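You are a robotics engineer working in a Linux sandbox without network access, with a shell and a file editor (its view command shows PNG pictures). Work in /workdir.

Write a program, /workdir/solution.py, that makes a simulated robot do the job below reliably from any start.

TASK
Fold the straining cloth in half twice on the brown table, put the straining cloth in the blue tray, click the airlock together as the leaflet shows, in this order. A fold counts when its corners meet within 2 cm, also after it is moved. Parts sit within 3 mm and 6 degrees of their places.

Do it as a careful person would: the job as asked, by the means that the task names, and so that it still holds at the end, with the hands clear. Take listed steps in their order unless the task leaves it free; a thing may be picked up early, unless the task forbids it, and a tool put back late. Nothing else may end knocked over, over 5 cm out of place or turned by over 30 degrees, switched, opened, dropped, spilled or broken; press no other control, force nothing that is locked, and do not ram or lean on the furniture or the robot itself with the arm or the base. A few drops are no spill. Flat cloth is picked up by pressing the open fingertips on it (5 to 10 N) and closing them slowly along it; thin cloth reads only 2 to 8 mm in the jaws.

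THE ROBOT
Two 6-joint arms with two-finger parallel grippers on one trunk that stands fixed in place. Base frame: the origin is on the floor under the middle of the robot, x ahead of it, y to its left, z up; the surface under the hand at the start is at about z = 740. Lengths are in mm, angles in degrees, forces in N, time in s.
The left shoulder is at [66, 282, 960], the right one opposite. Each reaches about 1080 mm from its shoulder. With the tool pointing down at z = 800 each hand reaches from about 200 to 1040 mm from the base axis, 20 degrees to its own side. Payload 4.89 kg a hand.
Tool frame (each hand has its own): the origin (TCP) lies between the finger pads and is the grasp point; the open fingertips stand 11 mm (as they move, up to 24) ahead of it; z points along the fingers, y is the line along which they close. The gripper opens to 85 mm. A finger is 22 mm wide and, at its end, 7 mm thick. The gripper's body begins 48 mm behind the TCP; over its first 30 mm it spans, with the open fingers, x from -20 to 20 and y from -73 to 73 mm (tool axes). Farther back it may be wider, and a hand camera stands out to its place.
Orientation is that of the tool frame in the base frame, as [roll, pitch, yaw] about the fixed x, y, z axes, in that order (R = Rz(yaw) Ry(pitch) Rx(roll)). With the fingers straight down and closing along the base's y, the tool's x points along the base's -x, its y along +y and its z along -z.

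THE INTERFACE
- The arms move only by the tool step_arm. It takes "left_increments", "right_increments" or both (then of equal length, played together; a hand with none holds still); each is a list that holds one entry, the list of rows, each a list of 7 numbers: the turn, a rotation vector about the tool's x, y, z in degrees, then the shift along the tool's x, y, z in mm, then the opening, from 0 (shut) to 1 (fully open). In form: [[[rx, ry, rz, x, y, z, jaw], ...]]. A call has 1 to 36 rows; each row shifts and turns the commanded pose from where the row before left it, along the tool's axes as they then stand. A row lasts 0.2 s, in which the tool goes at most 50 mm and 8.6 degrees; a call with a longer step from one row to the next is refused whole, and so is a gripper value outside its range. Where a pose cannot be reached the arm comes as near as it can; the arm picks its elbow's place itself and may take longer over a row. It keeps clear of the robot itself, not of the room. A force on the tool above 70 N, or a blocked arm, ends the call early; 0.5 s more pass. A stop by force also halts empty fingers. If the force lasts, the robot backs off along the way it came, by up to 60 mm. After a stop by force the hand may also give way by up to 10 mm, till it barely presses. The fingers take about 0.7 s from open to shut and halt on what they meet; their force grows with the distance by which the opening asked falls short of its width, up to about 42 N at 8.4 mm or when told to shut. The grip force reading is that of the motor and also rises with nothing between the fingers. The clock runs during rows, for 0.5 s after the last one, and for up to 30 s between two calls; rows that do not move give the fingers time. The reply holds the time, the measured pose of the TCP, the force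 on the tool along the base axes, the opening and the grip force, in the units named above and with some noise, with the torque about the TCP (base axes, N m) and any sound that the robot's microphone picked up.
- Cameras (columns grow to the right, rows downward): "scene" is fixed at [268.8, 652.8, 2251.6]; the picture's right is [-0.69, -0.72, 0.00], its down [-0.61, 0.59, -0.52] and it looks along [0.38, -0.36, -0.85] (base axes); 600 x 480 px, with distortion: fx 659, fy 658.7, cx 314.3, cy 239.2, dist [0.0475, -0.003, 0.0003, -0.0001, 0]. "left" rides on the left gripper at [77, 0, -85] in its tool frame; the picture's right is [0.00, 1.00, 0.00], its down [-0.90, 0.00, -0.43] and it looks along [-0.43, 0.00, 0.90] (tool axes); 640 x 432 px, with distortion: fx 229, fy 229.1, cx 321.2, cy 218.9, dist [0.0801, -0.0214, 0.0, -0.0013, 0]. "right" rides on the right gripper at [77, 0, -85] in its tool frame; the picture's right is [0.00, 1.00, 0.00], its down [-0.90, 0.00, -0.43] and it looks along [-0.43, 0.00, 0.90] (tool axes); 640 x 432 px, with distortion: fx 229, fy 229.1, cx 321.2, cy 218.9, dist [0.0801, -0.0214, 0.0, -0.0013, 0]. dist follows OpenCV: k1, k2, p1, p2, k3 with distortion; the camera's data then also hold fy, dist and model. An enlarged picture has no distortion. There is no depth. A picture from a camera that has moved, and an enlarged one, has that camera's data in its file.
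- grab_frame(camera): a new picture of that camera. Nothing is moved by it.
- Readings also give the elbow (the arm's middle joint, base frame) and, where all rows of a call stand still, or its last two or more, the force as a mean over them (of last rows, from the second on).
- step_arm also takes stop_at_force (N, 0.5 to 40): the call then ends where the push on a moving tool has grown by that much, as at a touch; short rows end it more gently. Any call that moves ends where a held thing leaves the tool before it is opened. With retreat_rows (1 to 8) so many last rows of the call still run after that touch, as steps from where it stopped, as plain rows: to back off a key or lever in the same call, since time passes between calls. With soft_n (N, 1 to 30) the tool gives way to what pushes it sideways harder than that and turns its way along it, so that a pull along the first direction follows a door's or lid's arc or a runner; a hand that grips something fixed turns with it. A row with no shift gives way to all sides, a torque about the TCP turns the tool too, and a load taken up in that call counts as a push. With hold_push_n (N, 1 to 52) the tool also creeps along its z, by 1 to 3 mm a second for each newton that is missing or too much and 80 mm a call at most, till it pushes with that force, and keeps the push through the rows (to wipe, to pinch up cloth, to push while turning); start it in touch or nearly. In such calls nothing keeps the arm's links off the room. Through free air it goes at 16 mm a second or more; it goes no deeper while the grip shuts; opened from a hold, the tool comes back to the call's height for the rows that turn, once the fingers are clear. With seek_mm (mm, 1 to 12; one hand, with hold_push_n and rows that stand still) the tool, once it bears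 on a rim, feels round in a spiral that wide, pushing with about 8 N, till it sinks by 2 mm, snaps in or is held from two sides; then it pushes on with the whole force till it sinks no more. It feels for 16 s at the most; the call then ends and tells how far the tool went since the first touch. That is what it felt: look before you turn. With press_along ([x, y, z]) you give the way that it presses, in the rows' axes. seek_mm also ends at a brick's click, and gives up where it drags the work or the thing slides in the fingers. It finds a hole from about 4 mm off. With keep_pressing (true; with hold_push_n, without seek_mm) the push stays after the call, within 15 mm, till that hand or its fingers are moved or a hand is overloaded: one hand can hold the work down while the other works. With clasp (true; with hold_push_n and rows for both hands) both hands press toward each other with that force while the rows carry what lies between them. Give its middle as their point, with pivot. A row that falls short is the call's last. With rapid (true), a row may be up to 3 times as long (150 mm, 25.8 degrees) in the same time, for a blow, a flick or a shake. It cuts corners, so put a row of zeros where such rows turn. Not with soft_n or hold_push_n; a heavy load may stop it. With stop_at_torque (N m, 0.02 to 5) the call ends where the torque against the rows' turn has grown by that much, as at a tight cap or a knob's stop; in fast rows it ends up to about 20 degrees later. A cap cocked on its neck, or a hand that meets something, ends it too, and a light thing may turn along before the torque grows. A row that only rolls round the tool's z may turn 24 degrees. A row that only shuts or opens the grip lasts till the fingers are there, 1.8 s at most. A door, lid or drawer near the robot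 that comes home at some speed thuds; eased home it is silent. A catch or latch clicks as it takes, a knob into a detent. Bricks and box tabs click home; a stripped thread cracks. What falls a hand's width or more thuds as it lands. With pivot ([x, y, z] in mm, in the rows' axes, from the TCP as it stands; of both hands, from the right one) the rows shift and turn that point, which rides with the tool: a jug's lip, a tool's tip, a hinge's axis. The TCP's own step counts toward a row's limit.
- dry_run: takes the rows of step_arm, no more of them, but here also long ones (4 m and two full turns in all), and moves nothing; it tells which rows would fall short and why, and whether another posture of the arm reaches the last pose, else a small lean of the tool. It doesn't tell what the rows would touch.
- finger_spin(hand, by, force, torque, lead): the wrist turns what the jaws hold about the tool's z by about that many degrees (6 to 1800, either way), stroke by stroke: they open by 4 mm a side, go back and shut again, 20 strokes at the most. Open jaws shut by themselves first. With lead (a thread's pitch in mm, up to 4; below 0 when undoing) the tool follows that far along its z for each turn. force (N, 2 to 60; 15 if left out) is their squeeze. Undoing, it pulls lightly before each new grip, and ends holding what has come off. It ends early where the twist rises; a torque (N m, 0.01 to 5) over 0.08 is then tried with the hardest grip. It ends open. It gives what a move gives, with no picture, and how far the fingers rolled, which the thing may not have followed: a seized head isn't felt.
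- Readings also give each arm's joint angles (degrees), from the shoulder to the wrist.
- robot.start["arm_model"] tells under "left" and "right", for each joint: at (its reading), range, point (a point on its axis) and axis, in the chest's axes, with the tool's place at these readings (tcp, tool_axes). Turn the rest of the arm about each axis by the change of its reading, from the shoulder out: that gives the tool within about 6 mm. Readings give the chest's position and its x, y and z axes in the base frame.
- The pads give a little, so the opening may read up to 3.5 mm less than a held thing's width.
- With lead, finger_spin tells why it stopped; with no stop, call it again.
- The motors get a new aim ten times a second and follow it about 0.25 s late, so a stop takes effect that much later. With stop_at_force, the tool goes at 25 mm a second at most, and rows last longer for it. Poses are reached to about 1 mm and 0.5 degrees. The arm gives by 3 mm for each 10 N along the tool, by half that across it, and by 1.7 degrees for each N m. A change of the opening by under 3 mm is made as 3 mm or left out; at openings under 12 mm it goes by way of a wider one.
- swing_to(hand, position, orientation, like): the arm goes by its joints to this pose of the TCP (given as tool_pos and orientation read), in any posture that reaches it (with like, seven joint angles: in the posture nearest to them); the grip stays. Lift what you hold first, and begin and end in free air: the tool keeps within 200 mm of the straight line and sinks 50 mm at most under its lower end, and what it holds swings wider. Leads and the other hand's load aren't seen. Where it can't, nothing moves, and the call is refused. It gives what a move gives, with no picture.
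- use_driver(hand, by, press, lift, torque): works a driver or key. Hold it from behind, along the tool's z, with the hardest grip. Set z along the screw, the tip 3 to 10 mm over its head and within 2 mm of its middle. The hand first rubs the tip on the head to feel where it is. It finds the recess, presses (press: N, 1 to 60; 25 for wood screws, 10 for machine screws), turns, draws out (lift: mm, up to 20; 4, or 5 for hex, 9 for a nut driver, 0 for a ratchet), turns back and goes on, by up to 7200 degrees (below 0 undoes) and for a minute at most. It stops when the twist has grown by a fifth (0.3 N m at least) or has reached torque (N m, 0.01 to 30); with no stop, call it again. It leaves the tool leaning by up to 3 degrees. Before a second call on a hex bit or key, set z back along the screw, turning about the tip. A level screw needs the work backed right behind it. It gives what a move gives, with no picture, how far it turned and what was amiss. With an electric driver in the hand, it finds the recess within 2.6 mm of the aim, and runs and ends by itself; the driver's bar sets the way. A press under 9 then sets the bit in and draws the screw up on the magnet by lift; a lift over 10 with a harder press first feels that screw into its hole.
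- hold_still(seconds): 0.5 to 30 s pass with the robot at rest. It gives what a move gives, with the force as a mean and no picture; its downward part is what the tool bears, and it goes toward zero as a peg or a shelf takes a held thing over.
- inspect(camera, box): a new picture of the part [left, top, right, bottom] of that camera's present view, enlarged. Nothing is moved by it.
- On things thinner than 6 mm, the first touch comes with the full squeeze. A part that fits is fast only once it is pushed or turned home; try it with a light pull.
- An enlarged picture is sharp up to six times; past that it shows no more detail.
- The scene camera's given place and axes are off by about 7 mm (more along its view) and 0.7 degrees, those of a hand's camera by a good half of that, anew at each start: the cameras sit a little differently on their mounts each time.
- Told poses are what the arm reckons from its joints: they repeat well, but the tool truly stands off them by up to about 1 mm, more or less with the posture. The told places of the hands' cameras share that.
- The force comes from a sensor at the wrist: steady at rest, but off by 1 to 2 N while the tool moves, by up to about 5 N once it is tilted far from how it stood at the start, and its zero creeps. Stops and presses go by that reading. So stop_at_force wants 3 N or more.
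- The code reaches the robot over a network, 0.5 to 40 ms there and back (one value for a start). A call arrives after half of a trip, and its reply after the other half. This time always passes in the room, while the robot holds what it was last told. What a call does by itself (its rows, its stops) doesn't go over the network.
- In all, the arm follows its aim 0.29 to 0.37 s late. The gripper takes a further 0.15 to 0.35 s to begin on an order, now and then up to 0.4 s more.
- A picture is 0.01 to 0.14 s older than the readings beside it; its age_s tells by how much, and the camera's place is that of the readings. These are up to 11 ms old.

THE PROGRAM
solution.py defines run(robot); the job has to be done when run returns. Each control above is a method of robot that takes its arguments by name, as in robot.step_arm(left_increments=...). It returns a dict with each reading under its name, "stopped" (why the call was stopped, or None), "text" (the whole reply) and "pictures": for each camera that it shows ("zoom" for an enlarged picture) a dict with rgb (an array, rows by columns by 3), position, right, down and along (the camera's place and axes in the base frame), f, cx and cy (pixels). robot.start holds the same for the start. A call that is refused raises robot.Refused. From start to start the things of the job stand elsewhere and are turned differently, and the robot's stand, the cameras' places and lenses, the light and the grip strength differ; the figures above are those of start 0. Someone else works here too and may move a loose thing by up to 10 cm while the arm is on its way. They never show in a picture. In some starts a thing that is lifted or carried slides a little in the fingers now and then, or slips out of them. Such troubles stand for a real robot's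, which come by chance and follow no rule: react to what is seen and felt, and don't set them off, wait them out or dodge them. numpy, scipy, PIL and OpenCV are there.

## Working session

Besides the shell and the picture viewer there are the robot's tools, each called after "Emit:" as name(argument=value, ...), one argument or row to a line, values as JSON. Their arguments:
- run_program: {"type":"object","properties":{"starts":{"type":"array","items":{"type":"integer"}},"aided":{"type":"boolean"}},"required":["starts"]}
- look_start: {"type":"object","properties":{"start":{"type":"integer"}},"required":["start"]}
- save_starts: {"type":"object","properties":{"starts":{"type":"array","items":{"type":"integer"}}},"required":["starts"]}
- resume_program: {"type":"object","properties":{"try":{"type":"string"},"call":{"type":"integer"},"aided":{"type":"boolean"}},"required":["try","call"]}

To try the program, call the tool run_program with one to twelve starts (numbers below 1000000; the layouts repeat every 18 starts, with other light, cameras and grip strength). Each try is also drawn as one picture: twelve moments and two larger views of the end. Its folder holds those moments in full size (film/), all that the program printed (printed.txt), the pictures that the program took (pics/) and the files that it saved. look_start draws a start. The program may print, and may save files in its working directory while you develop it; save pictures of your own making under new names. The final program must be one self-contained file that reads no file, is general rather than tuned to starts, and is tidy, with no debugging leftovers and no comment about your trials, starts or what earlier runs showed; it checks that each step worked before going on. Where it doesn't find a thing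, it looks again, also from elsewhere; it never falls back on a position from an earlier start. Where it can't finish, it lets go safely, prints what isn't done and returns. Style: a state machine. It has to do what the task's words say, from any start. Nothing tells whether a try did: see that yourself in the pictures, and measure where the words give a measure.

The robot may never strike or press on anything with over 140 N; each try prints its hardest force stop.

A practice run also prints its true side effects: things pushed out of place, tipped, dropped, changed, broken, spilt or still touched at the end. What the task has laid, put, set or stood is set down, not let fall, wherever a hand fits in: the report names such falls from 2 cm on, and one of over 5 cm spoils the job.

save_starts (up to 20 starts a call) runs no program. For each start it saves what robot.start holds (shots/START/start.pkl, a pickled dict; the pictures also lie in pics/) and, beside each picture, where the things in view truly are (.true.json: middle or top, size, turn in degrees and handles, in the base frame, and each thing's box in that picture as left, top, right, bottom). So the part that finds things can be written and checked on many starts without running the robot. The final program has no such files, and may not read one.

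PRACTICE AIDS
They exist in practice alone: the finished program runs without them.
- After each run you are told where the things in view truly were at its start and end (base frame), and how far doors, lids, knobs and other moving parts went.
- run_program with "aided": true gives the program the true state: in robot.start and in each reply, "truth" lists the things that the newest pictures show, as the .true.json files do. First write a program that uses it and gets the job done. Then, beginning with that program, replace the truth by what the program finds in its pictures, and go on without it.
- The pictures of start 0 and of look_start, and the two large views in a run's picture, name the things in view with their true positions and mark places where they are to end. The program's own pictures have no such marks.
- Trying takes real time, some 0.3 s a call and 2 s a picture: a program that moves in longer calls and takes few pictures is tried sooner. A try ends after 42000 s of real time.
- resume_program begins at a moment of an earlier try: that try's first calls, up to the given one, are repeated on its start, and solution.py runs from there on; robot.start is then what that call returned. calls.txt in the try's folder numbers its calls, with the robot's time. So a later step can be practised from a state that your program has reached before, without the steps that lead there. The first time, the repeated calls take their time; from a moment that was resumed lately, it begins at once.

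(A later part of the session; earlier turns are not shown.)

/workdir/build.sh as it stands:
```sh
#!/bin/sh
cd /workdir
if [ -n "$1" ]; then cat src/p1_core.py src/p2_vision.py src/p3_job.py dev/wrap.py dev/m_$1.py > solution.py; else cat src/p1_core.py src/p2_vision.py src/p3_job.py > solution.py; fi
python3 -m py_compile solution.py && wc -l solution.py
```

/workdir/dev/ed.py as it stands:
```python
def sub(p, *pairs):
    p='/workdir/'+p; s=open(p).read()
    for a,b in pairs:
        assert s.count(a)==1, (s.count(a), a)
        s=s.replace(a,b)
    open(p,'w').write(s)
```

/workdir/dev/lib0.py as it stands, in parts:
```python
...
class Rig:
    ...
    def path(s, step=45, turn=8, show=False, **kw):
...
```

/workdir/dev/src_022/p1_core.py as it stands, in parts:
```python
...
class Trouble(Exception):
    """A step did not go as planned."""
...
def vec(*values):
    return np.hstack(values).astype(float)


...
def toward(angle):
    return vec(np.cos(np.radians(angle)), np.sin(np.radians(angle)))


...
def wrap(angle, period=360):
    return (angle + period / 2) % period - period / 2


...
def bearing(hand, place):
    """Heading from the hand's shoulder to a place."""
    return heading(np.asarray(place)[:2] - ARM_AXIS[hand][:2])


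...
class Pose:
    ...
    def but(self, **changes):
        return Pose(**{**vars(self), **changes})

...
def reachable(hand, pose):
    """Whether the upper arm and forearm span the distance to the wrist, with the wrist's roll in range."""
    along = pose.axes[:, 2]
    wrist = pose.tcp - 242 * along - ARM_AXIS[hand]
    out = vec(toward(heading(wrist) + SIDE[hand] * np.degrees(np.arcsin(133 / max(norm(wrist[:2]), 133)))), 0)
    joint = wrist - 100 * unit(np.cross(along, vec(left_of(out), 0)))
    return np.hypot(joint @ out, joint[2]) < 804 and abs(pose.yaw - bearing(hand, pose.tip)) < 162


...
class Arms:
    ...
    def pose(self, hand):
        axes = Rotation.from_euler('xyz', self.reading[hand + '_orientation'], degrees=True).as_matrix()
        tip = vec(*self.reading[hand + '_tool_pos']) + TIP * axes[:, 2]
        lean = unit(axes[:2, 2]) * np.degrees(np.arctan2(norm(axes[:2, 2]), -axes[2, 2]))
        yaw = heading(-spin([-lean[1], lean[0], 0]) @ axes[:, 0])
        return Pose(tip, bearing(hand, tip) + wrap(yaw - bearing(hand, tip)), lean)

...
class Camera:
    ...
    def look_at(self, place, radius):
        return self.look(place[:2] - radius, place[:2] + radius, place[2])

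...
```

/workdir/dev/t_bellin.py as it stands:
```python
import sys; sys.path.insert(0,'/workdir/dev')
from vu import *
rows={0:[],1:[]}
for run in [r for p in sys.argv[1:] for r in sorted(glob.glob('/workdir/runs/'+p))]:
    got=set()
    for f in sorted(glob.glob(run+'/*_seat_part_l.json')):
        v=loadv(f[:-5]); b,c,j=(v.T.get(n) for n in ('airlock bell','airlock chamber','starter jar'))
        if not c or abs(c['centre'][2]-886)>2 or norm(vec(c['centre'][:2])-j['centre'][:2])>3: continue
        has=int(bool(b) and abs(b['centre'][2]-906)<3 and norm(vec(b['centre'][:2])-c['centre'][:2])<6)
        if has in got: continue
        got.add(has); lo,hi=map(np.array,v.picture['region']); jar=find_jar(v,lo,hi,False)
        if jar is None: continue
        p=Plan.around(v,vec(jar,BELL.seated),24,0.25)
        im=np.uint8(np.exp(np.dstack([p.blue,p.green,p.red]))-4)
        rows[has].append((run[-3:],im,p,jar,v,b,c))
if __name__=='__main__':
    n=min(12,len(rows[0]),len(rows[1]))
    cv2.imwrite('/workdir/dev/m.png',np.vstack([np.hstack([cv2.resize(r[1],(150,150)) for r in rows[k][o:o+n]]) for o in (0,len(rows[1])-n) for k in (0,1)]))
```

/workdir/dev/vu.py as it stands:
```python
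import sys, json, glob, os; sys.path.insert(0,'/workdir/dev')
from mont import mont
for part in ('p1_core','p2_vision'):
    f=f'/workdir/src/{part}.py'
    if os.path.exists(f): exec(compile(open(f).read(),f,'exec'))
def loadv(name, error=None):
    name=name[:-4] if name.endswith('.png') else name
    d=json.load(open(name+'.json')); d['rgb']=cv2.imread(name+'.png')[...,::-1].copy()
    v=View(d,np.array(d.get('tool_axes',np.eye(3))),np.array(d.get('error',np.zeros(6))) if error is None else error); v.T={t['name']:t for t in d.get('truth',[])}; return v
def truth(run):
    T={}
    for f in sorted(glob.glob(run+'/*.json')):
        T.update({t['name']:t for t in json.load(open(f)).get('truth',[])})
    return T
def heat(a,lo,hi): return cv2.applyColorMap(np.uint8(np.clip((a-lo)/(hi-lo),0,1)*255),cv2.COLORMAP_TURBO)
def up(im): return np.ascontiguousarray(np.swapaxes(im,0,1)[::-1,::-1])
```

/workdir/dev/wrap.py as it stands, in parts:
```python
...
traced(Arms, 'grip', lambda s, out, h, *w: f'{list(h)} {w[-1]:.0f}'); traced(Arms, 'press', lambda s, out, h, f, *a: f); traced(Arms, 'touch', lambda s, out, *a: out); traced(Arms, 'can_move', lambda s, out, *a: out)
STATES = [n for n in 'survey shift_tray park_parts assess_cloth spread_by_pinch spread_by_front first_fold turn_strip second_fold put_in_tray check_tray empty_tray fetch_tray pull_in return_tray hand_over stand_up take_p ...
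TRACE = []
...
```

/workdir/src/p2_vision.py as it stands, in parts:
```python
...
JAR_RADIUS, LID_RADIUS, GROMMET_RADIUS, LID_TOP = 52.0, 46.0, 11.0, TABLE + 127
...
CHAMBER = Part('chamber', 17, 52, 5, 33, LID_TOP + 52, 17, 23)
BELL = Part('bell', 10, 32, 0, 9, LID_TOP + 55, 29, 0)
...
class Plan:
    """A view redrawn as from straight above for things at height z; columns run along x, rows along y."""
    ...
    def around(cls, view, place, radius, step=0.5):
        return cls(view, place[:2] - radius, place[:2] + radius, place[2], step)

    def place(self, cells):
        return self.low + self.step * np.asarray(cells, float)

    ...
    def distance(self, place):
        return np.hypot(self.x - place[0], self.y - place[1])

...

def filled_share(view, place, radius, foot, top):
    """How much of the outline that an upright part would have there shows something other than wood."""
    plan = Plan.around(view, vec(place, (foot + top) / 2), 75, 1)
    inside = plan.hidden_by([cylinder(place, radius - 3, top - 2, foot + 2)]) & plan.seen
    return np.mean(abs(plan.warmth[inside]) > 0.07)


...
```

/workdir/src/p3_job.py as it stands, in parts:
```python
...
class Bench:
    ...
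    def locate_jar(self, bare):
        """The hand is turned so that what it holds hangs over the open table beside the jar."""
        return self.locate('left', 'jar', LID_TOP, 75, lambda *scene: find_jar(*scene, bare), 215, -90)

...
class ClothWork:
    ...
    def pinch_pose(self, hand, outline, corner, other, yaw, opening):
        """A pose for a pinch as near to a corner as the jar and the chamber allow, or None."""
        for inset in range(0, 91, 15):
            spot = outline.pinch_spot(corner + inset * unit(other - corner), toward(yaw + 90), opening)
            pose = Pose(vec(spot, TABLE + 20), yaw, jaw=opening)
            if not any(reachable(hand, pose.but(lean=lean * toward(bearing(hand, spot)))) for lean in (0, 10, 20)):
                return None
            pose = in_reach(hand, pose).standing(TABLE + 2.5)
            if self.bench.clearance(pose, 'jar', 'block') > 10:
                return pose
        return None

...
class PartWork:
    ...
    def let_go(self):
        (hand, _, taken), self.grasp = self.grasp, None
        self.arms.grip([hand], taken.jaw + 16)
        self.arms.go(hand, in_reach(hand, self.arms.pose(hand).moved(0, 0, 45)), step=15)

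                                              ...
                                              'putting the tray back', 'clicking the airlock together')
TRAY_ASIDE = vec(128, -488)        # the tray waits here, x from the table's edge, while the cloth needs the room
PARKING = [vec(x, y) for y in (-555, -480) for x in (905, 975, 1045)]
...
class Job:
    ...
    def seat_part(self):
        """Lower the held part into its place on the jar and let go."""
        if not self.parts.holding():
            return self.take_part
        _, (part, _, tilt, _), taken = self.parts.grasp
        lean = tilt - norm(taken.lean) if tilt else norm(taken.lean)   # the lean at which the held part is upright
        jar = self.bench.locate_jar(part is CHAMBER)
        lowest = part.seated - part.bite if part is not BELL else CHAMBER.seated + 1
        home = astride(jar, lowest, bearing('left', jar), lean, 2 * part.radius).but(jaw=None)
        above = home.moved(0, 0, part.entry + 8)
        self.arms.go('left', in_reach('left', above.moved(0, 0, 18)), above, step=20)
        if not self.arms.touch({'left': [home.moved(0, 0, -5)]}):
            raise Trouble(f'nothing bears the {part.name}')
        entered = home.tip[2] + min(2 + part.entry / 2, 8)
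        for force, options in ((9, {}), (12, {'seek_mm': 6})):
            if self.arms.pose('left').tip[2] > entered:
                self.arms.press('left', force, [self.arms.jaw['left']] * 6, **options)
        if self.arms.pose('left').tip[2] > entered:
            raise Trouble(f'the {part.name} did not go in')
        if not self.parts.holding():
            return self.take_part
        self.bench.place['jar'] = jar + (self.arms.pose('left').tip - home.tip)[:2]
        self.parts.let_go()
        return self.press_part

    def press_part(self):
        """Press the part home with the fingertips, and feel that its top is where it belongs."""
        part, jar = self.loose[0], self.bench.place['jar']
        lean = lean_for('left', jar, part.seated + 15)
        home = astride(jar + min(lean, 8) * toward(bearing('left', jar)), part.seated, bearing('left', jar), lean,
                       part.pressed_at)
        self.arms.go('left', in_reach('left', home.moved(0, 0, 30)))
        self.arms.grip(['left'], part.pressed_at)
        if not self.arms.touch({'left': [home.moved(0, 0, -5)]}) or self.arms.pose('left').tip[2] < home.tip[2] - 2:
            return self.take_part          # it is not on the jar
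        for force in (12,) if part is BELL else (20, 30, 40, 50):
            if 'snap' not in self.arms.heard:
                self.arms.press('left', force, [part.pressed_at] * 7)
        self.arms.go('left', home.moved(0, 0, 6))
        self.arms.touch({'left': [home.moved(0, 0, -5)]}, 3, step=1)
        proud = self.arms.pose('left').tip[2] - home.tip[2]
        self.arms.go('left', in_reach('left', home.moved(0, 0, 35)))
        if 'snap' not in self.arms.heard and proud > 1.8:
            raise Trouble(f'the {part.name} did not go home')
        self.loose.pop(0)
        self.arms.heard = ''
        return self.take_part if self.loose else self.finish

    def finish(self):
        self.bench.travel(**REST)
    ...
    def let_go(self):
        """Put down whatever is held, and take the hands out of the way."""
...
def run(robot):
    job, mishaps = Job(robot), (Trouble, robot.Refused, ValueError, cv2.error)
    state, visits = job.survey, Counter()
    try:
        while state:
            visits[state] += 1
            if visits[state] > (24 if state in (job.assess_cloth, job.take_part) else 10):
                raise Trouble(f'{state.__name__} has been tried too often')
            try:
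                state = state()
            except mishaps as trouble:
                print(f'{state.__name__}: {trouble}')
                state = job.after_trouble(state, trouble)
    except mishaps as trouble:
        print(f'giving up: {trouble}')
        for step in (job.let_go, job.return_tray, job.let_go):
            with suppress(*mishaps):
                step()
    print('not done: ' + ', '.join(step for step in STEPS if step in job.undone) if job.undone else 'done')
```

View /workdir/dev/m.png

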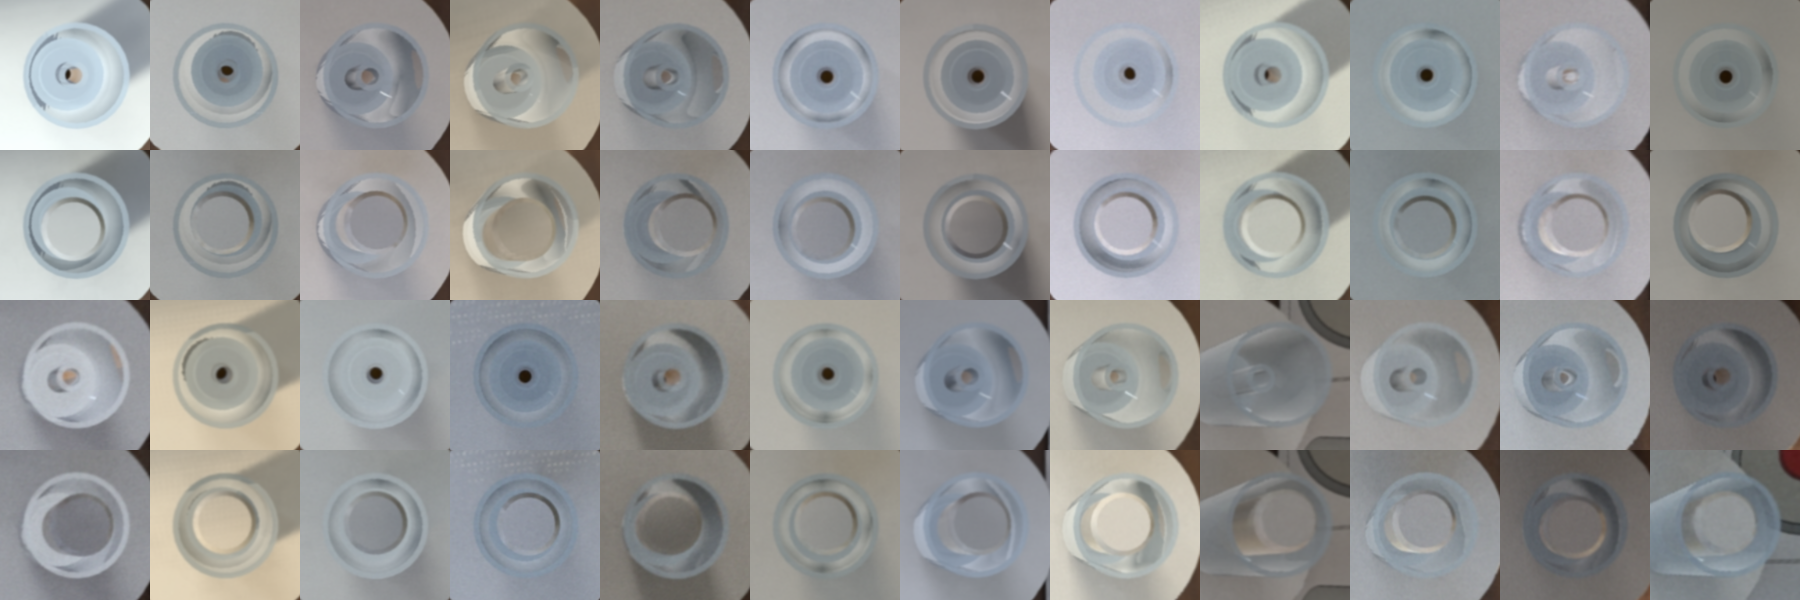

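```bash
cd /workdir && cat > dev/t_bellin2.py <<'E'
exec(open('/workdir/dev/t_bellin.py').read().split("if __name__")[0])
for k in (0,1):
    out=[];res=[]
    for name,im,p,jar,v,b,c in rows[k]:
        q=Plan.around(v,vec(jar,BELL.seated),24,0.5); d=q.distance(jar)
        mid=np.median(q.coolness[d<7]); rim=np.median(q.coolness[(d>15.5)&(d<17)])
        L=Plan.around(v,vec(jar,LID_TOP),45,1); lid=np.median((L.blue-L.red)[(L.distance(jar)>28)&(L.distance(jar)<42)])
        raw=q.blue-q.red
        sp=np.ptp(np.percentile(q.red[d<5],(3,97)))
        out.append(f"{np.median(raw[d<7])-lid:.2f}/{mid-rim:.2f}/{sp:.2f}")
    print(k,*out)
E
python3 dev/t_bellin2.py '023_*' '022_*' '021_*' '020_*' '019_*'; for f in runs/0{19,20,21,22,23}_*/log.txt; do awk -v f=$f '/== seat_part/{s=1;t=""} s&&/touch True/{t=$4" "$5} s&&/ press 9/{print substr(f,6,12), "p9", t, $4} s&&/ press 12/{print substr(f,6,12), "SEEK", t, $4} /== press_part/{s=0}' $f; done | tr '\n' '|'
```

```text
0 0.13/0.02/0.96 0.14/0.06/0.97 0.14/0.02/0.39 0.16/0.01/0.23 0.13/0.02/0.26 0.14/0.04/1.12 0.15/0.06/1.15 0.10/0.03/1.21 0.14/0.03/0.52 0.09/0.03/1.24 0.10/0.02/0.23 0.12/0.04/1.20 0.13/0.03/1.16 0.20/0.14/1.05 0.06/0.02/1.15 0.01/-0.01/0.25 0.14/0.04/1.33 0.05/-0.00/1.26 0.13/0.04/1.17 0.16/0.03/0.23 0.14/0.05/1.07 0.12/0.02/0.39 0.01/-0.00/0.34 0.13/0.02/0.46 0.10/-0.00/0.21 0.13/0.01/0.26 0.16/0.02/0.25 0.04/0.00/0.16 0.13/-0.01/0.19 0.09/0.00/0.20 0.04/-0.00/0.35 0.12/0.02/0.23 0.10/0.01/0.19 0.10/0.02/0.31 0.12/0.01/0.31 0.18/0.04/0.22 0.13/0.02/0.22 0.12/0.01/0.99 0.13/0.02/0.49 0.13/0.01/0.33 0.12/0.01/0.20 0.12/0.02/0.37 0.16/0.04/0.64 0.07/-0.01/0.28 0.14/0.05/1.09 0.11/-0.00/0.24
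1 0.00/-0.10/0.04 0.02/-0.06/0.03 0.06/-0.05/0.02 0.01/-0.13/0.11 0.03/-0.09/0.03 0.03/-0.07/0.05 0.02/-0.09/0.10 0.01/-0.07/0.03 0.01/-0.10/0.02 0.01/-0.05/0.03 0.01/-0.08/0.03 0.00/-0.10/0.03 0.01/-0.09/0.04 0.01/-0.03/0.18 0.03/-0.03/0.03 0.01/-0.01/0.05 -0.01/-0.12/0.07 0.03/-0.02/0.05 0.01/-0.08/0.04 -0.01/-0.14/0.12 0.04/-0.06/0.04 -0.00/-0.10/0.02 0.05/0.01/0.01 -0.01/-0.12/0.03 -0.02/-0.11/0.02 0.01/-0.11/0.04 -0.00/-0.14/0.01 -0.03/-0.07/0.02 0.03/-0.11/0.04 -0.01/-0.11/0.02 0.00/-0.04/0.01 -0.01/-0.11/0.01 0.00/-0.09/0.10 -0.00/-0.08/0.03 0.01/-0.13/0.03 -0.02/-0.13/0.03 -0.03/-0.13/0.16 -0.00/-0.11/0.01 -0.00/-0.11/0.01 -0.04/-0.14/0.02 -0.02/-0.12/0.02 -0.00/-0.12/0.02 -0.02/-0.09/0.01 -0.02/-0.11/0.03 -0.01/-0.12/0.02
019_start306 p9 l(891,347,922.7) w39.2 l(891,346,917.6)|019_start308 p9 l(937,276,899.1) w32.8 l(937,276,888.0)|019_start309 p9 l(936,195,903.5) w33.5 l(936,195,903.3)|019_start309 SEEK l(936,195,903.5) w33.5 |019_start310 p9 l(932,280,924.7) w39.9 l(933,280,920.6)|019_start313 p9 l(855,267,894.1) w32.7 l(854,266,887.7)|019_start313 p9 l(855,266,922.1) w39.6 l(855,266,917.3)|019_start314 p9 l(891,164,921.1) w39.1 l(891,164,917.6)|019_start315 p9 l(732,147,901.8) w33.9 l(732,147,901.8)|019_start315 SEEK l(732,147,901.8) w33.9 |019_start317 p9 l(903,295,900.7) w33.6 |019_start317 p9 l(903,295,921.7) w38.8 l(903,295,916.9)|020_start325 p9 l(867,296,923.1) w39.7 l(868,296,917.4)|020_start328 p9 l(934,278,902.3) w33.1 |020_start328 p9 l(932,278,924.6) w38.6 l(932,278,923.9)|020_start328 SEEK l(932,278,924.6) w38.6 |020_start330 p9 l(870,276,922.1) w40.0 l(870,276,917.5)|020_start334 p9 l(946,257,924.5) w39.2 l(946,258,920.9)|021_start336 p9 l(870,296,901.9) w33.2 l(870,296,901.8)|021_start336 SEEK l(870,296,901.9) w33.2 |021_start337 p9 l(899,303,921.8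) w38.8 l(899,303,917.4)|021_start339 p9 l(907,301,909.1) w32.8 l(906,301,908.7)|021_start339 SEEK l(907,301,909.1) w32.8 |021_start344 p9 l(938,277,902.2) w32.8 l(938,276,887.5)|021_start346 p9 l(934,279,922.9) w38.8 l(934,279,918.4)|021_start347 p9 l(855,265,922.9) w38.9 l(856,265,917.7)|022_start348 p9 l(871,275,923.2) w40.0 l(871,275,918.1)|022_start349 p9 l(855,265,901.0) w32.8 |022_start352 p9 l(950,258,923.4) w39.7 l(950,257,918.6)|022_start353 p9 l(902,294,923.8) w39.1 l(903,294,923.1)|022_start353 SEEK l(902,294,923.8) w39.1 l(907,297,918.7)|022_start356 p9 l(903,182,899.4) w32.8 l(903,182,886.8)|022_start357 p9 l(900,302,922.9) w38.9 l(900,302,918.1)|023_start361 p9 l(867,296,923.7) w39.1 l(868,296,917.7)|023_start365 p9 l(857,265,923.4) w38.4 l(857,265,923.2)|023_start365 SEEK l(857,265,923.4) w38.4 l(858,271,924.2)|023_start365 p9 l(856,266,923.3) w38.4 l(856,266,923.1)|023_start365 SEEK l(856,266,923.3) w38.4 l(856,272,924.0)|023_start366 p9 l(872,275,895.8) w32.8 l(872,275,886.0)|023_start370 p9 l(948,258,900.7) w33.5 l(948,258,888.4)|023_start370 p9 l(947,258,924.4) w39.8 l(949,258,919.1)|
```

```bash
cd /workdir && cp -r src dev/src_023 && python3 - <<'E'
import sys; sys.path.insert(0,'dev')
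from ed import sub
sub('src/p1_core.py',
("abs(pose.yaw - bearing(hand, pose.tip)) < 162","abs(pose.yaw - bearing(hand, pose.tip)) < 168"))
sub('src/p2_vision.py',
("""def filled_share(""",'''def shows_bell(view, place):
    """Whether the chamber, seen from above, shows the bell's plain top rather than its own bluish floor and tube."""
    plan = Plan.around(view, vec(place, BELL.seated), 24)
    out = plan.distance(place)
    bluer = np.median(plan.coolness[out < 7]) - np.median(plan.coolness[abs(out + 1 - CHAMBER.radius) < 1])
    return np.ptp(np.percentile(plan.red[out < 5], (3, 97))) + 3 * bluer < 0.12


def filled_share('''))
sub('src/p3_job.py',
("""            if not any(reachable(hand, pose.but(lean=lean * toward(bearing(hand, spot)))) for lean in (0, 10, 20)):
                return None
""","""            out = bearing(hand, spot)
            if abs(yaw - out) > 162 or not any(reachable(hand, pose.but(lean=by * toward(out))) for by in (0, 10, 20)):
                return None
"""),
("""        self.parts.let_go()
        return self.press_part
""",'''        self.parts.let_go()
        return self.check_bell if part is BELL else self.press_part

    def check_bell(self):
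        """The bell sits loose and a touch can shift it, so it is felt for only if it is not to be seen in place."""
        jar = self.bench.locate_jar(False)
        view = self.bench.camera['left'].look_at(vec(jar, BELL.seated), 30)
        return self.next_part if shows_bell(view, jar) else self.press_part
'''),
("""            raise Trouble(f'the {part.name} did not go home')
        self.loose.pop(0)
""","""            raise Trouble(f'the {part.name} did not go home')
        return self.next_part

    def next_part(self):
        self.loose.pop(0)
"""),
("""            if visits[state] > (24 if state in (job.assess_cloth, job.take_part) else 10):
""","""            if visits[state] > MOST_VISITS:
"""),
("""TRAY_ASIDE = vec""","""MOST_VISITS = 25                   # to any one state
TRAY_ASIDE = vec"""))
sub('dev/wrap.py',("seat_part press_part finish","seat_part check_bell press_part next_part finish"))
E
cat > dev/t_bellin3.py <<'E'
exec(open('/workdir/dev/t_bellin.py').read().split("if __name__")[0])
for k in (0,1): print(k,len(rows[k]),sum(bool(shows_bell(v,jar)) for name,im,p,jar,v,b,c in rows[k]))
E
python3 dev/t_bellin3.py '023_*' '022_*' '021_*' '020_*' '019_*' '018_*'; grep -n "press_part" dev/mock*.py | cut -c1-150; ./build.sh full && python3 dev/mock2.py 0 9 2>&1 | tail -8;  awk 'length>120{print FILENAME":"FNR": "length}' src/*.py
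```

```text
0 46 0
1 45 45
dev/mock2.py:38:        if stop and state() == 'press_part': kw['left_increments'] = [kw['left_increments'][0][:-2]]
dev/mock2.py:40:        if stop and state() in ('press_part', 'seat_part'): r['stopped'] = 'touch'
dev/mock3.py:45:            if s==job.press_part: break
dev/mock3.py:47:    print(*ev, 'OK' if s==job.press_part else 'FAIL', round(m.t))
1707 solution.py
--- 0
done
P0.22 P0.42 E0.82 P0.82 F0.96 turn[320, 320] seco[320, 320] put_[460] retu[460] rt=5
sim time 587
--- 9
done
P0.22 P0.42 E0.82 P0.82 F0.96 turn[320, 320] seco[320, 320] put_[460] retu[460] rt=5
sim time 585
```

```bash
cd /workdir && sed -i 's/s==job.press_part/s in (job.press_part,job.check_bell)/g' dev/mock3.py && ./build.sh && python3 dev/mock3.py 5 8 near | cut -c1-120 && ./build.sh drop
```

```text
1595 solution.py
4 chamber [879. 329.] 90 -33 l:-33/14/34->-125 OK 51
0 bell [855. 294.] 90 171 l:-9/14/20->54 l:-126/60/20->-126 OK 71
0 chamber [1000.  298.] 180 -125 TROUBLE there is no room to take the chamber FAIL 8
9 cap [792.  82.] 0 -125 OK 30
2 cap [915. 205.] 90 -180 l:90/14/16->86 l:-4/0/39->54 l:-126/60/39->-126 OK 92
3 cap [897. 279.] 180 -125 l:-55/10/39->-34 l:-125/60/39->-125 l:-125/60/39->-125 OK 84
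0 bell [889. 330.] 0 -125 OK 24
0 chamber [985. 237.] 180 -125 TROUBLE there is no room to take the chamber FAIL 8
1745 solution.py
```

Emit:
run_program(
  starts=[372,373,374,375,376,377,378,379,380,381,382,383],
  aided=true,
)

```text
start 372: the program ran to its end; ended at 700 s after 459 calls; force stops 0; side effects: none; picture: runs/024_start372/film.png
truly, at the start (base frame, mm): straining cloth middle [805.0, -14.0, 760.0], its own corners [[813.0, 72.0, 741.0], [895.0, 36.0, 754.0], [722.0, -89.0, 741.0], [772.0, 51.0, 749.0]], 26% lying open; brown table top [918.0, -25.0, 740.0], turned -90.0 degrees; tray top [764.0, -309.0, 744.0], turned -82.0 degrees; starter jar middle [868.0, 297.0, 804.0], turned -76.0 degrees; airlock bell middle [903.0, -92.0, 756.0], turned 20.0 degrees; airlock chamber middle [732.0, 254.0, 781.0], turned 9.0 degrees; airlock cap middle [958.0, -268.0, 748.0], turned 12.0 degrees; drying block middle [732.0, 254.0, 752.0], turned -81.0 degrees; blue tray middle [764.0, -309.0, 751.0], turned -82.0 degrees
truly, at the end (base frame, mm): straining cloth middle [767.0, -316.0, 766.0], its own corners [[759.0, -213.0, 745.0], [794.0, -325.0, 744.0], [721.0, -364.0, 745.0], [739.0, -256.0, 746.0]], 20% lying open; brown table top [918.0, -25.0, 740.0], turned -90.0 degrees; tray top [764.0, -308.0, 744.0], turned -82.0 degrees; starter jar middle [868.0, 297.0, 804.0], turned -76.0 degrees; airlock bell middle [868.0, 296.0, 906.0], turned 84.0 degrees; airlock chamber middle [868.0, 297.0, 886.0], turned 21.0 degrees; airlock cap middle [868.0, 297.0, 921.0], turned -9.0 degrees; drying block middle [732.0, 254.0, 752.0], turned -81.0 degrees; blue tray middle [764.0, -308.0, 751.0], turned -82.0 degrees
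hand_over: the right hand stopped short of [833.   0. 782.]: stopped in row 16 (right hand): the held thing left the tool; the commanded pose is now the measured one
hand_over: the cap is not where it was
take_part: the bell has slipped from the fingers
not done: folding the cloth twice, laying it in the tray
cap180 retu[155] FLIP('flip', 'bell', 2) bell90 cap180 rt=2630

start 373: the program ran to its end; ended at 516 s after 321 calls; force stops 0; side effects: none; picture: runs/024_start373/film.png
truly, at the start (base frame, mm): straining cloth middle [805.0, -14.0, 760.0], its own corners [[813.0, 72.0, 741.0], [895.0, 36.0, 754.0], [722.0, -89.0, 741.0], [772.0, 51.0, 749.0]], 26% lying open; brown table top [918.0, -25.0, 740.0], turned -90.0 degrees; tray top [780.0, -293.0, 744.0], turned -100.0 degrees; starter jar middle [899.0, 303.0, 804.0], turned -75.0 degrees; airlock bell middle [876.0, -87.0, 756.0], turned 4.0 degrees; airlock chamber middle [671.0, 156.0, 781.0], turned -34.0 degrees; airlock cap middle [954.0, -296.0, 748.0], turned -22.0 degrees; drying block middle [671.0, 156.0, 752.0], turned -124.0 degrees
truly, at the end (base frame, mm): straining cloth middle [788.0, -289.0, 765.0], its own corners [[775.0, -252.0, 745.0], [819.0, -317.0, 745.0], [714.0, -312.0, 745.0], [743.0, -233.0, 745.0]], 18% lying open; brown table top [918.0, -25.0, 740.0], turned -90.0 degrees; tray top [780.0, -294.0, 744.0], turned -100.0 degrees; starter jar middle [899.0, 303.0, 804.0], turned -75.0 degrees; airlock bell middle [898.0, 303.0, 906.0], turned 52.0 degrees; airlock chamber middle [899.0, 303.0, 886.0], turned -17.0 degrees; airlock cap middle [899.0, 303.0, 921.0], turned 20.0 degrees; drying block middle [671.0, 156.0, 752.0], turned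 -124.0 degrees; blue tray middle [780.0, -294.0, 751.0], turned -100.0 degrees
not done: folding the cloth twice, laying it in the tray
retu[108] FLIP('flip', 'cap', 2) cap180 rt=2088

start 374: the program ran to its end; ended at 545 s after 342 calls; force stops 0; side effects: none; picture: runs/024_start374/film.png
truly, at the start (base frame, mm): straining cloth middle [805.0, -14.0, 760.0], its own corners [[813.0, 72.0, 741.0], [895.0, 36.0, 754.0], [722.0, -89.0, 741.0], [772.0, 51.0, 749.0]], 26% lying open; brown table top [918.0, -25.0, 740.0], turned -90.0 degrees; tray top [742.0, -318.0, 744.0], turned -93.0 degrees; starter jar middle [903.0, 182.0, 804.0], turned -76.0 degrees; airlock bell middle [883.0, -114.0, 756.0], turned 34.0 degrees; airlock chamber middle [745.0, 277.0, 781.0], turned 4.0 degrees; airlock cap middle [1069.0, -167.0, 748.0], turned 8.0 degrees; blue tray middle [742.0, -318.0, 751.0], turned -93.0 degrees; drying block middle [745.0, 277.0, 752.0], turned -86.0 degrees
truly, at the end (base frame, mm): straining cloth middle [749.0, -326.0, 765.0], its own corners [[744.0, -307.0, 745.0], [805.0, -314.0, 749.0], [691.0, -318.0, 745.0], [723.0, -259.0, 779.0]], 18% lying open; brown table top [918.0, -25.0, 740.0], turned -90.0 degrees; tray top [742.0, -317.0, 744.0], turned -93.0 degrees; starter jar middle [903.0, 182.0, 804.0], turned -76.0 degrees; airlock bell middle [903.0, 183.0, 906.0], turned 57.0 degrees; airlock chamber middle [903.0, 182.0, 886.0], turned 0.0 degrees; airlock cap middle [903.0, 182.0, 921.0], turned -166.0 degrees; drying block middle [745.0, 277.0, 752.0], turned -86.0 degrees; blue tray middle [742.0, -317.0, 751.0], turned -93.0 degrees
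not done: folding the cloth twice, laying it in the tray
retu[114] FLIP('flip', 'cap', 1) cap90 rt=2266

start 375: the program ran to its end; ended at 514 s after 333 calls; force stops 0; side effects: none; picture: runs/024_start375/film.png
truly, at the start (base frame, mm): straining cloth middle [805.0, -14.0, 760.0], its own corners [[813.0, 72.0, 741.0], [895.0, 36.0, 754.0], [722.0, -89.0, 741.0], [772.0, 51.0, 749.0]], 26% lying open; brown table top [918.0, -25.0, 740.0], turned -90.0 degrees; tray top [799.0, -272.0, 744.0], turned -90.0 degrees; starter jar middle [900.0, 303.0, 804.0], turned -82.0 degrees; airlock bell middle [987.0, -86.0, 756.0], turned 35.0 degrees; airlock chamber middle [723.0, 222.0, 781.0], turned -5.0 degrees; airlock cap middle [978.0, -311.0, 748.0], turned -24.0 degrees; blue tray middle [799.0, -272.0, 751.0], turned -90.0 degrees; drying block middle [723.0, 222.0, 752.0], turned -95.0 degrees
truly, at the end (base frame, mm): straining cloth middle [808.0, -271.0, 764.0], its own corners [[819.0, -234.0, 745.0], [864.0, -271.0, 745.0], [753.0, -272.0, 745.0], [767.0, -226.0, 745.0]], 19% lying open; brown table top [918.0, -25.0, 740.0], turned -90.0 degrees; tray top [799.0, -272.0, 744.0], turned -90.0 degrees; starter jar middle [900.0, 303.0, 804.0], turned -82.0 degrees; airlock bell middle [900.0, 302.0, 906.0], turned 70.0 degrees; airlock chamber middle [900.0, 303.0, 886.0], turned 54.0 degrees; airlock cap middle [900.0, 303.0, 921.0], turned 19.0 degrees; drying block middle [723.0, 222.0, 752.0], turned -95.0 degrees; blue tray middle [799.0, -272.0, 751.0], turned -90.0 degrees
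take_part: the block is not where it was
take_part: the bell has been moved
not done: folding the cloth twice, laying it in the tray
retu[111] DROP('seat_part', 'chamber', 0.5) chamber180 rt=2130

start 376: the program ran to its end; ended at 1187 s after 739 calls; force stops 0; side effects: none; picture: runs/024_start376/film.png
truly, at the start (base frame, mm): straining cloth middle [805.0, -14.0, 760.0], its own corners [[813.0, 72.0, 741.0], [895.0, 36.0, 754.0], [722.0, -89.0, 741.0], [772.0, 51.0, 749.0]], 26% lying open; brown table top [918.0, -25.0, 740.0], turned -90.0 degrees; tray top [744.0, -329.0, 744.0], turned -88.0 degrees; starter jar middle [946.0, 267.0, 804.0], turned -103.0 degrees; airlock bell middle [859.0, -102.0, 756.0], turned -24.0 degrees; airlock chamber middle [694.0, 209.0, 781.0], turned 34.0 degrees; airlock cap middle [958.0, -281.0, 748.0], turned -11.0 degrees; drying block middle [694.0, 209.0, 752.0], turned -56.0 degrees; blue tray middle [744.0, -329.0, 751.0], turned -88.0 degrees
truly, at the end (base frame, mm): straining cloth middle [761.0, -352.0, 767.0], its own corners [[759.0, -278.0, 745.0], [836.0, -377.0, 745.0], [682.0, -385.0, 745.0], [733.0, -263.0, 745.0]], 21% lying open; brown table top [918.0, -25.0, 740.0], turned -90.0 degrees; starter jar middle [908.0, 298.0, 804.0], turned -102.0 degrees; airlock bell middle [908.0, 297.0, 906.0], turned 52.0 degrees; airlock chamber middle [908.0, 298.0, 886.0], turned 111.0 degrees; airlock cap middle [908.0, 298.0, 921.0], turned 29.0 degrees; drying block middle [694.0, 209.0, 752.0], turned -56.0 degrees; blue tray middle [745.0, -330.0, 751.0], turned -88.0 degrees
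take_part: the block is not where it was
stand_up: the fingers met something on their way to the chamber
stand_up: the fingers met something on their way to the chamber
stand_up: the fingers met something on their way to the chamber
stand_up: the fingers met something on their way to the chamber
stand_up: the fingers met something on their way to the chamber
stand_up: the fingers met something on their way to the chamber
stand_up: the fingers met something on their way to the chamber
stand_up: the fingers met something on their way to the chamber
stand_up: the fingers met something on their way to the chamber
stand_up: the fingers met something on their way to the chamber
stand_up: the fingers met something on their way to the chamber
stand_up: the fingers met something on their way to the chamber
stand_up: the left hand stopped short of [700. -12. 781.]: stopped in row 10 (left hand): the held thing left the tool; the commanded pose is now the measured one
take_part: the chamber is not where it was
not done: folding the cloth twice, laying it in the tray
retu[154] DROP('seat_part', 'chamber', 1.0) chamber180 rt=3982

start 377: the program ran to its end; ended at 2036 s after 1386 calls; force stops 0; side effects: al chamber on the floor; picture: runs/024_start377/film.png
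truly, at the start (base frame, mm): straining cloth middle [805.0, -14.0, 760.0], its own corners [[813.0, 72.0, 741.0], [895.0, 36.0, 754.0], [722.0, -89.0, 741.0], [772.0, 51.0, 749.0]], 26% lying open; brown table top [918.0, -25.0, 740.0], turned -90.0 degrees; tray top [799.0, -301.0, 744.0], turned -91.0 degrees; starter jar middle [882.0, 235.0, 804.0], turned -110.0 degrees; airlock bell middle [999.0, -103.0, 756.0], turned 25.0 degrees; airlock chamber middle [663.0, 174.0, 781.0], turned -28.0 degrees; airlock cap middle [962.0, -300.0, 748.0], turned -25.0 degrees; drying block middle [663.0, 174.0, 752.0], turned -118.0 degrees
truly, at the end (base frame, mm): straining cloth middle [825.0, -309.0, 767.0], its own corners [[809.0, -210.0, 745.0], [895.0, -322.0, 746.0], [756.0, -319.0, 744.0], [730.0, -266.0, 745.0]], 22% lying open; brown table top [918.0, -25.0, 740.0], turned -90.0 degrees; tray top [798.0, -302.0, 744.0], turned -92.0 degrees; starter jar middle [882.0, 235.0, 804.0], turned -110.0 degrees; airlock bell middle [767.0, -10.0, 750.0], turned -36.0 degrees; airlock chamber middle [255.0, 568.0, -18.0], turned -80.0 degrees; airlock cap middle [832.0, -1.0, 748.0], turned -2.0 degrees; drying block middle [662.0, 172.0, 752.0], turned -118.0 degrees; blue tray middle [798.0, -302.0, 751.0], turned -92.0 degrees
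hand_over: the cap has been moved
hand_over: the right hand stopped short of [770.  -8. 790.]: stopped in row 8 (right hand): the held thing left the tool; the commanded pose is now the measured one
take_part: the chamber is not on the table
take_part: the chamber is not on the table
take_part: the chamber is not on the table
take_part: the chamber is not on the table
take_part: the chamber is not on the table
take_part: the chamber is not on the table
take_part: the chamber is not on the table
take_part: the chamber is not on the table
take_part: the chamber is not on the table
take_part: the chamber is not on the table
take_part: the chamber is not on the table
take_part: the chamber is not on the table
take_part: the chamber is not on the table
take_part: the chamber is not on the table
take_part: the chamber is not on the table
take_part: the chamber is not on the table
take_part: the chamber is not on the table
take_part: the chamber is not on the table
take_part: the chamber is not on the table
take_part: the chamber is not on the table
take_part: the chamber is not on the table
take_part: the chamber is not on the table
take_part: the chamber is not on the table
take_part: the chamber is not on the table
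giving up: take_part has been tried too often
not done: folding the cloth twice, laying it in the tray, clicking the airlock together
bell90 retu[173] DROP('seat_part', 'chamber', 0.15) rt=6093

start 378: the program ran to its end; ended at 575 s after 382 calls; force stops 0; side effects: none; picture: runs/024_start378/film.png
truly, at the start (base frame, mm): straining cloth middle [805.0, -14.0, 760.0], its own corners [[813.0, 72.0, 741.0], [895.0, 36.0, 754.0], [722.0, -89.0, 741.0], [772.0, 51.0, 749.0]], 26% lying open; brown table top [918.0, -25.0, 740.0], turned -90.0 degrees; tray top [795.0, -273.0, 744.0], turned -88.0 degrees; starter jar middle [919.0, 266.0, 804.0], turned -61.0 degrees; airlock bell middle [883.0, -92.0, 756.0], turned -7.0 degrees; airlock chamber middle [798.0, 217.0, 781.0], turned 5.0 degrees; airlock cap middle [969.0, -310.0, 748.0], turned 26.0 degrees; blue tray middle [795.0, -273.0, 751.0], turned -88.0 degrees; drying block middle [798.0, 217.0, 752.0], turned -85.0 degrees
truly, at the end (base frame, mm): straining cloth middle [807.0, -289.0, 764.0], its own corners [[777.0, -257.0, 745.0], [821.0, -281.0, 745.0], [775.0, -326.0, 746.0], [770.0, -287.0, 745.0]], 24% lying open; brown table top [918.0, -25.0, 740.0], turned -90.0 degrees; tray top [796.0, -273.0, 744.0], turned -89.0 degrees; starter jar middle [919.0, 266.0, 804.0], turned -61.0 degrees; airlock bell middle [919.0, 266.0, 906.0], turned -99.0 degrees; airlock chamber middle [919.0, 266.0, 886.0], turned 10.0 degrees; airlock cap middle [919.0, 266.0, 921.0], turned 66.0 degrees; drying block middle [798.0, 217.0, 752.0], turned -85.0 degrees; blue tray middle [796.0, -273.0, 751.0], turned -89.0 degrees
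park_parts: dropped
park_parts: the bell is not where it was
hand_over: the bell has been moved
not done: folding the cloth twice, laying it in the tray
DROP('park_parts', 'bell', 0.2) bell90 retu[68] bell90 rt=2406

start 379: the program ran to its end; ended at 1208 s after 806 calls; force stops 0; side effects: none; picture: runs/024_start379/film.png
truly, at the start (base frame, mm): straining cloth middle [805.0, -14.0, 760.0], its own corners [[813.0, 72.0, 741.0], [895.0, 36.0, 754.0], [722.0, -89.0, 741.0], [772.0, 51.0, 749.0]], 26% lying open; brown table top [918.0, -25.0, 740.0], turned -90.0 degrees; tray top [732.0, -316.0, 744.0], turned -87.0 degrees; starter jar middle [867.0, 297.0, 804.0], turned -54.0 degrees; airlock bell middle [882.0, -201.0, 756.0], turned -2.0 degrees; airlock chamber middle [809.0, 147.0, 781.0], turned 20.0 degrees; airlock cap middle [969.0, -294.0, 748.0], turned -33.0 degrees; blue tray middle [732.0, -316.0, 751.0], turned -87.0 degrees
truly, at the end (base frame, mm): straining cloth middle [751.0, -329.0, 764.0], its own corners [[759.0, -297.0, 745.0], [815.0, -301.0, 746.0], [678.0, -318.0, 745.0], [719.0, -259.0, 745.0]], 20% lying open; brown table top [918.0, -25.0, 740.0], turned -90.0 degrees; tray top [731.0, -317.0, 744.0], turned -87.0 degrees; starter jar middle [867.0, 297.0, 804.0], turned -54.0 degrees; airlock bell middle [917.0, 260.0, 750.0], turned 142.0 degrees; airlock chamber middle [867.0, 297.0, 886.0], turned 31.0 degrees; airlock cap middle [833.0, -10.0, 748.0], turned -13.0 degrees; blue tray middle [731.0, -317.0, 751.0], turned -87.0 degrees; drying block middle [809.0, 147.0, 752.0], turned -70.0 degrees
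take_part: the bell is not where it was
stand_up: there is no room to take the bell
stand_up: there is no room to take the bell
stand_up: there is no room to take the bell
stand_up: there is no room to take the bell
stand_up: there is no room to take the bell
stand_up: there is no room to take the bell
stand_up: there is no room to take the bell
stand_up: there is no room to take the bell
stand_up: there is no room to take the bell
stand_up: there is no room to take the bell
stand_up: there is no room to take the bell
stand_up: there is no room to take the bell
stand_up: there is no room to take the bell
stand_up: there is no room to take the bell
stand_up: there is no room to take the bell
stand_up: there is no room to take the bell
stand_up: there is no room to take the bell
stand_up: there is no room to take the bell
stand_up: there is no room to take the bell
stand_up: there is no room to take the bell
stand_up: there is no room to take the bell
stand_up: there is no room to take the bell
giving up: take_part has been tried too often
not done: folding the cloth twice, laying it in the tray, clicking the airlock together
retu[138] DROP('seat_part', 'bell', 1.0) bell90 rt=3822

start 380: the program ran to its end; ended at 531 s after 340 calls; force stops 0; side effects: none; picture: runs/024_start380/film.png
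truly, at the start (base frame, mm): straining cloth middle [805.0, -14.0, 760.0], its own corners [[813.0, 72.0, 741.0], [895.0, 36.0, 754.0], [722.0, -89.0, 741.0], [772.0, 51.0, 749.0]], 26% lying open; brown table top [918.0, -25.0, 740.0], turned -90.0 degrees; tray top [769.0, -320.0, 744.0], turned -83.0 degrees; starter jar middle [935.0, 277.0, 804.0], turned -71.0 degrees; airlock bell middle [957.0, -250.0, 756.0], turned 38.0 degrees; airlock chamber middle [742.0, 295.0, 781.0], turned -11.0 degrees; airlock cap middle [984.0, -310.0, 748.0], turned -1.0 degrees; drying block middle [742.0, 295.0, 752.0], turned -101.0 degrees
truly, at the end (base frame, mm): straining cloth middle [781.0, -322.0, 765.0], its own corners [[720.0, -307.0, 745.0], [848.0, -301.0, 750.0], [708.0, -345.0, 746.0], [728.0, -275.0, 748.0]], 20% lying open; brown table top [918.0, -25.0, 740.0], turned -90.0 degrees; tray top [770.0, -318.0, 744.0], turned -83.0 degrees; starter jar middle [935.0, 277.0, 804.0], turned -71.0 degrees; airlock bell middle [937.0, 275.0, 906.0], turned 82.0 degrees; airlock chamber middle [935.0, 277.0, 886.0], turned -10.0 degrees; airlock cap middle [773.0, -2.0, 748.0], turned -95.0 degrees; blue tray middle [770.0, -318.0, 751.0], turned -83.0 degrees; drying block middle [742.0, 295.0, 752.0], turned -101.0 degrees
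park_parts: the bell has been moved
hand_over: the right hand stopped short of [834.   1. 782.]: stopped in row 11 (right hand): the held thing left the tool; the commanded pose is now the measured one
hand_over: the cap is not where it was
hand_over: the cap has slipped from the fingers
CRASH ['jar'], LID_TOP), 215), CASE[2])
                            ~~~~^^^^^^^^^^^^^^^^^^^^^^^^^^^^^^^^^^^^^^^^^^^^^^^^^^^^^^^^^^^^^^^^^^^^^^^^^^^^^^^^^^^^^^^^^^^^^^^
  File "solution.py", line 1708, in drop
    arms = parts.arms; hand, part, taken = parts.grasp; DONE.add('drop'); TRACE.append(f'DROP{CASE}')
                       ^^^^^^^^^^^^^^^^^
TypeError: cannot unpack non-iterable NoneType object

cap180 retu[146] cap180 rt=2187

start 381: the program ran to its end; ended at 546 s after 342 calls; force stops 0; side effects: none; picture: runs/024_start381/film.png
truly, at the start (base frame, mm): straining cloth middle [805.0, -14.0, 760.0], its own corners [[813.0, 72.0, 741.0], [895.0, 36.0, 754.0], [722.0, -89.0, 741.0], [772.0, 51.0, 749.0]], 26% lying open; brown table top [918.0, -25.0, 740.0], turned -90.0 degrees; tray top [736.0, -326.0, 744.0], turned -95.0 degrees; starter jar middle [934.0, 195.0, 804.0], turned -89.0 degrees; airlock bell middle [1020.0, -190.0, 756.0], turned -14.0 degrees; airlock chamber middle [663.0, 226.0, 781.0], turned 34.0 degrees; airlock cap middle [933.0, -301.0, 748.0], turned 9.0 degrees; drying block middle [663.0, 226.0, 752.0], turned -56.0 degrees; blue tray middle [736.0, -326.0, 751.0], turned -95.0 degrees
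truly, at the end (base frame, mm): straining cloth middle [742.0, -340.0, 766.0], its own corners [[698.0, -310.0, 745.0], [810.0, -306.0, 746.0], [670.0, -351.0, 749.0], [717.0, -267.0, 745.0]], 21% lying open; brown table top [918.0, -25.0, 740.0], turned -90.0 degrees; tray top [737.0, -324.0, 744.0], turned -94.0 degrees; starter jar middle [934.0, 195.0, 804.0], turned -89.0 degrees; airlock bell middle [934.0, 195.0, 906.0], turned 14.0 degrees; airlock chamber middle [934.0, 195.0, 886.0], turned 39.0 degrees; airlock cap middle [934.0, 195.0, 921.0], turned -160.0 degrees; drying block middle [663.0, 226.0, 752.0], turned -56.0 degrees; blue tray middle [737.0, -324.0, 751.0], turned -94.0 degrees
hand_over: the cap has been moved
hand_over: dropped
not done: folding the cloth twice, laying it in the tray
DROP('park_parts', 'cap', 0.5) cap90 retu[147] cap90 rt=2359

start 382: the program ran to its end; ended at 513 s after 331 calls; force stops 0; side effects: none; picture: runs/024_start382/film.png
truly, at the start (base frame, mm): straining cloth middle [805.0, -14.0, 760.0], its own corners [[813.0, 72.0, 741.0], [895.0, 36.0, 754.0], [722.0, -89.0, 741.0], [772.0, 51.0, 749.0]], 26% lying open; brown table top [918.0, -25.0, 740.0], turned -90.0 degrees; tray top [791.0, -305.0, 744.0], turned -90.0 degrees; starter jar middle [933.0, 280.0, 804.0], turned -114.0 degrees; airlock bell middle [1075.0, -145.0, 756.0], turned -6.0 degrees; airlock chamber middle [729.0, 138.0, 781.0], turned 11.0 degrees; airlock cap middle [975.0, -296.0, 748.0], turned 13.0 degrees; drying block middle [729.0, 138.0, 752.0], turned -79.0 degrees; blue tray middle [791.0, -305.0, 751.0], turned -90.0 degrees
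truly, at the end (base frame, mm): straining cloth middle [797.0, -310.0, 765.0], its own corners [[753.0, -254.0, 747.0], [857.0, -303.0, 744.0], [753.0, -317.0, 748.0], [749.0, -272.0, 745.0]], 21% lying open; brown table top [918.0, -25.0, 740.0], turned -90.0 degrees; tray top [791.0, -305.0, 744.0], turned -90.0 degrees; starter jar middle [933.0, 280.0, 804.0], turned -114.0 degrees; airlock bell middle [931.0, 279.0, 906.0], turned 82.0 degrees; airlock chamber middle [933.0, 280.0, 886.0], turned 20.0 degrees; airlock cap middle [933.0, 280.0, 921.0], turned 50.0 degrees; blue tray middle [791.0, -305.0, 751.0], turned -90.0 degrees; drying block middle [729.0, 138.0, 752.0], turned -79.0 degrees
hand_over: dropped
not done: folding the cloth twice, laying it in the tray
DROP('hand_over', 'bell', 0.4) bell90 retu[114] bell90 rt=2054

start 383: the program ran to its end; ended at 433 s after 261 calls; force stops 0; side effects: none; picture: runs/024_start383/film.png
truly, at the start (base frame, mm): straining cloth middle [805.0, -14.0, 760.0], its own corners [[813.0, 72.0, 741.0], [895.0, 36.0, 754.0], [722.0, -89.0, 741.0], [772.0, 51.0, 749.0]], 26% lying open; tray top [759.0, -331.0, 744.0], turned -70.0 degrees; starter jar middle [856.0, 265.0, 804.0], turned -120.0 degrees; airlock bell middle [921.0, -99.0, 756.0], turned -39.0 degrees; airlock chamber middle [713.0, 221.0, 781.0], turned -25.0 degrees; airlock cap middle [963.0, -319.0, 748.0], turned -17.0 degrees; blue tray middle [759.0, -331.0, 751.0], turned -70.0 degrees; drying block middle [713.0, 221.0, 752.0], turned -115.0 degrees
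truly, at the end (base frame, mm): straining cloth middle [776.0, -336.0, 767.0], its own corners [[748.0, -251.0, 745.0], [846.0, -338.0, 745.0], [734.0, -374.0, 745.0], [685.0, -295.0, 745.0]], 21% lying open; brown table top [918.0, -25.0, 740.0], turned -90.0 degrees; tray top [760.0, -331.0, 744.0], turned -71.0 degrees; starter jar middle [856.0, 265.0, 804.0], turned -120.0 degrees; airlock bell middle [855.0, 265.0, 906.0], turned -13.0 degrees; airlock chamber middle [856.0, 265.0, 886.0], turned -19.0 degrees; airlock cap middle [856.0, 265.0, 921.0], turned -65.0 degrees; drying block middle [713.0, 221.0, 752.0], turned -115.0 degrees; blue tray middle [760.0, -331.0, 751.0], turned -71.0 degrees
not done: folding the cloth twice, laying it in the tray
retu[163] DROP('seat_part', 'cap', 1.0) rt=1871
```

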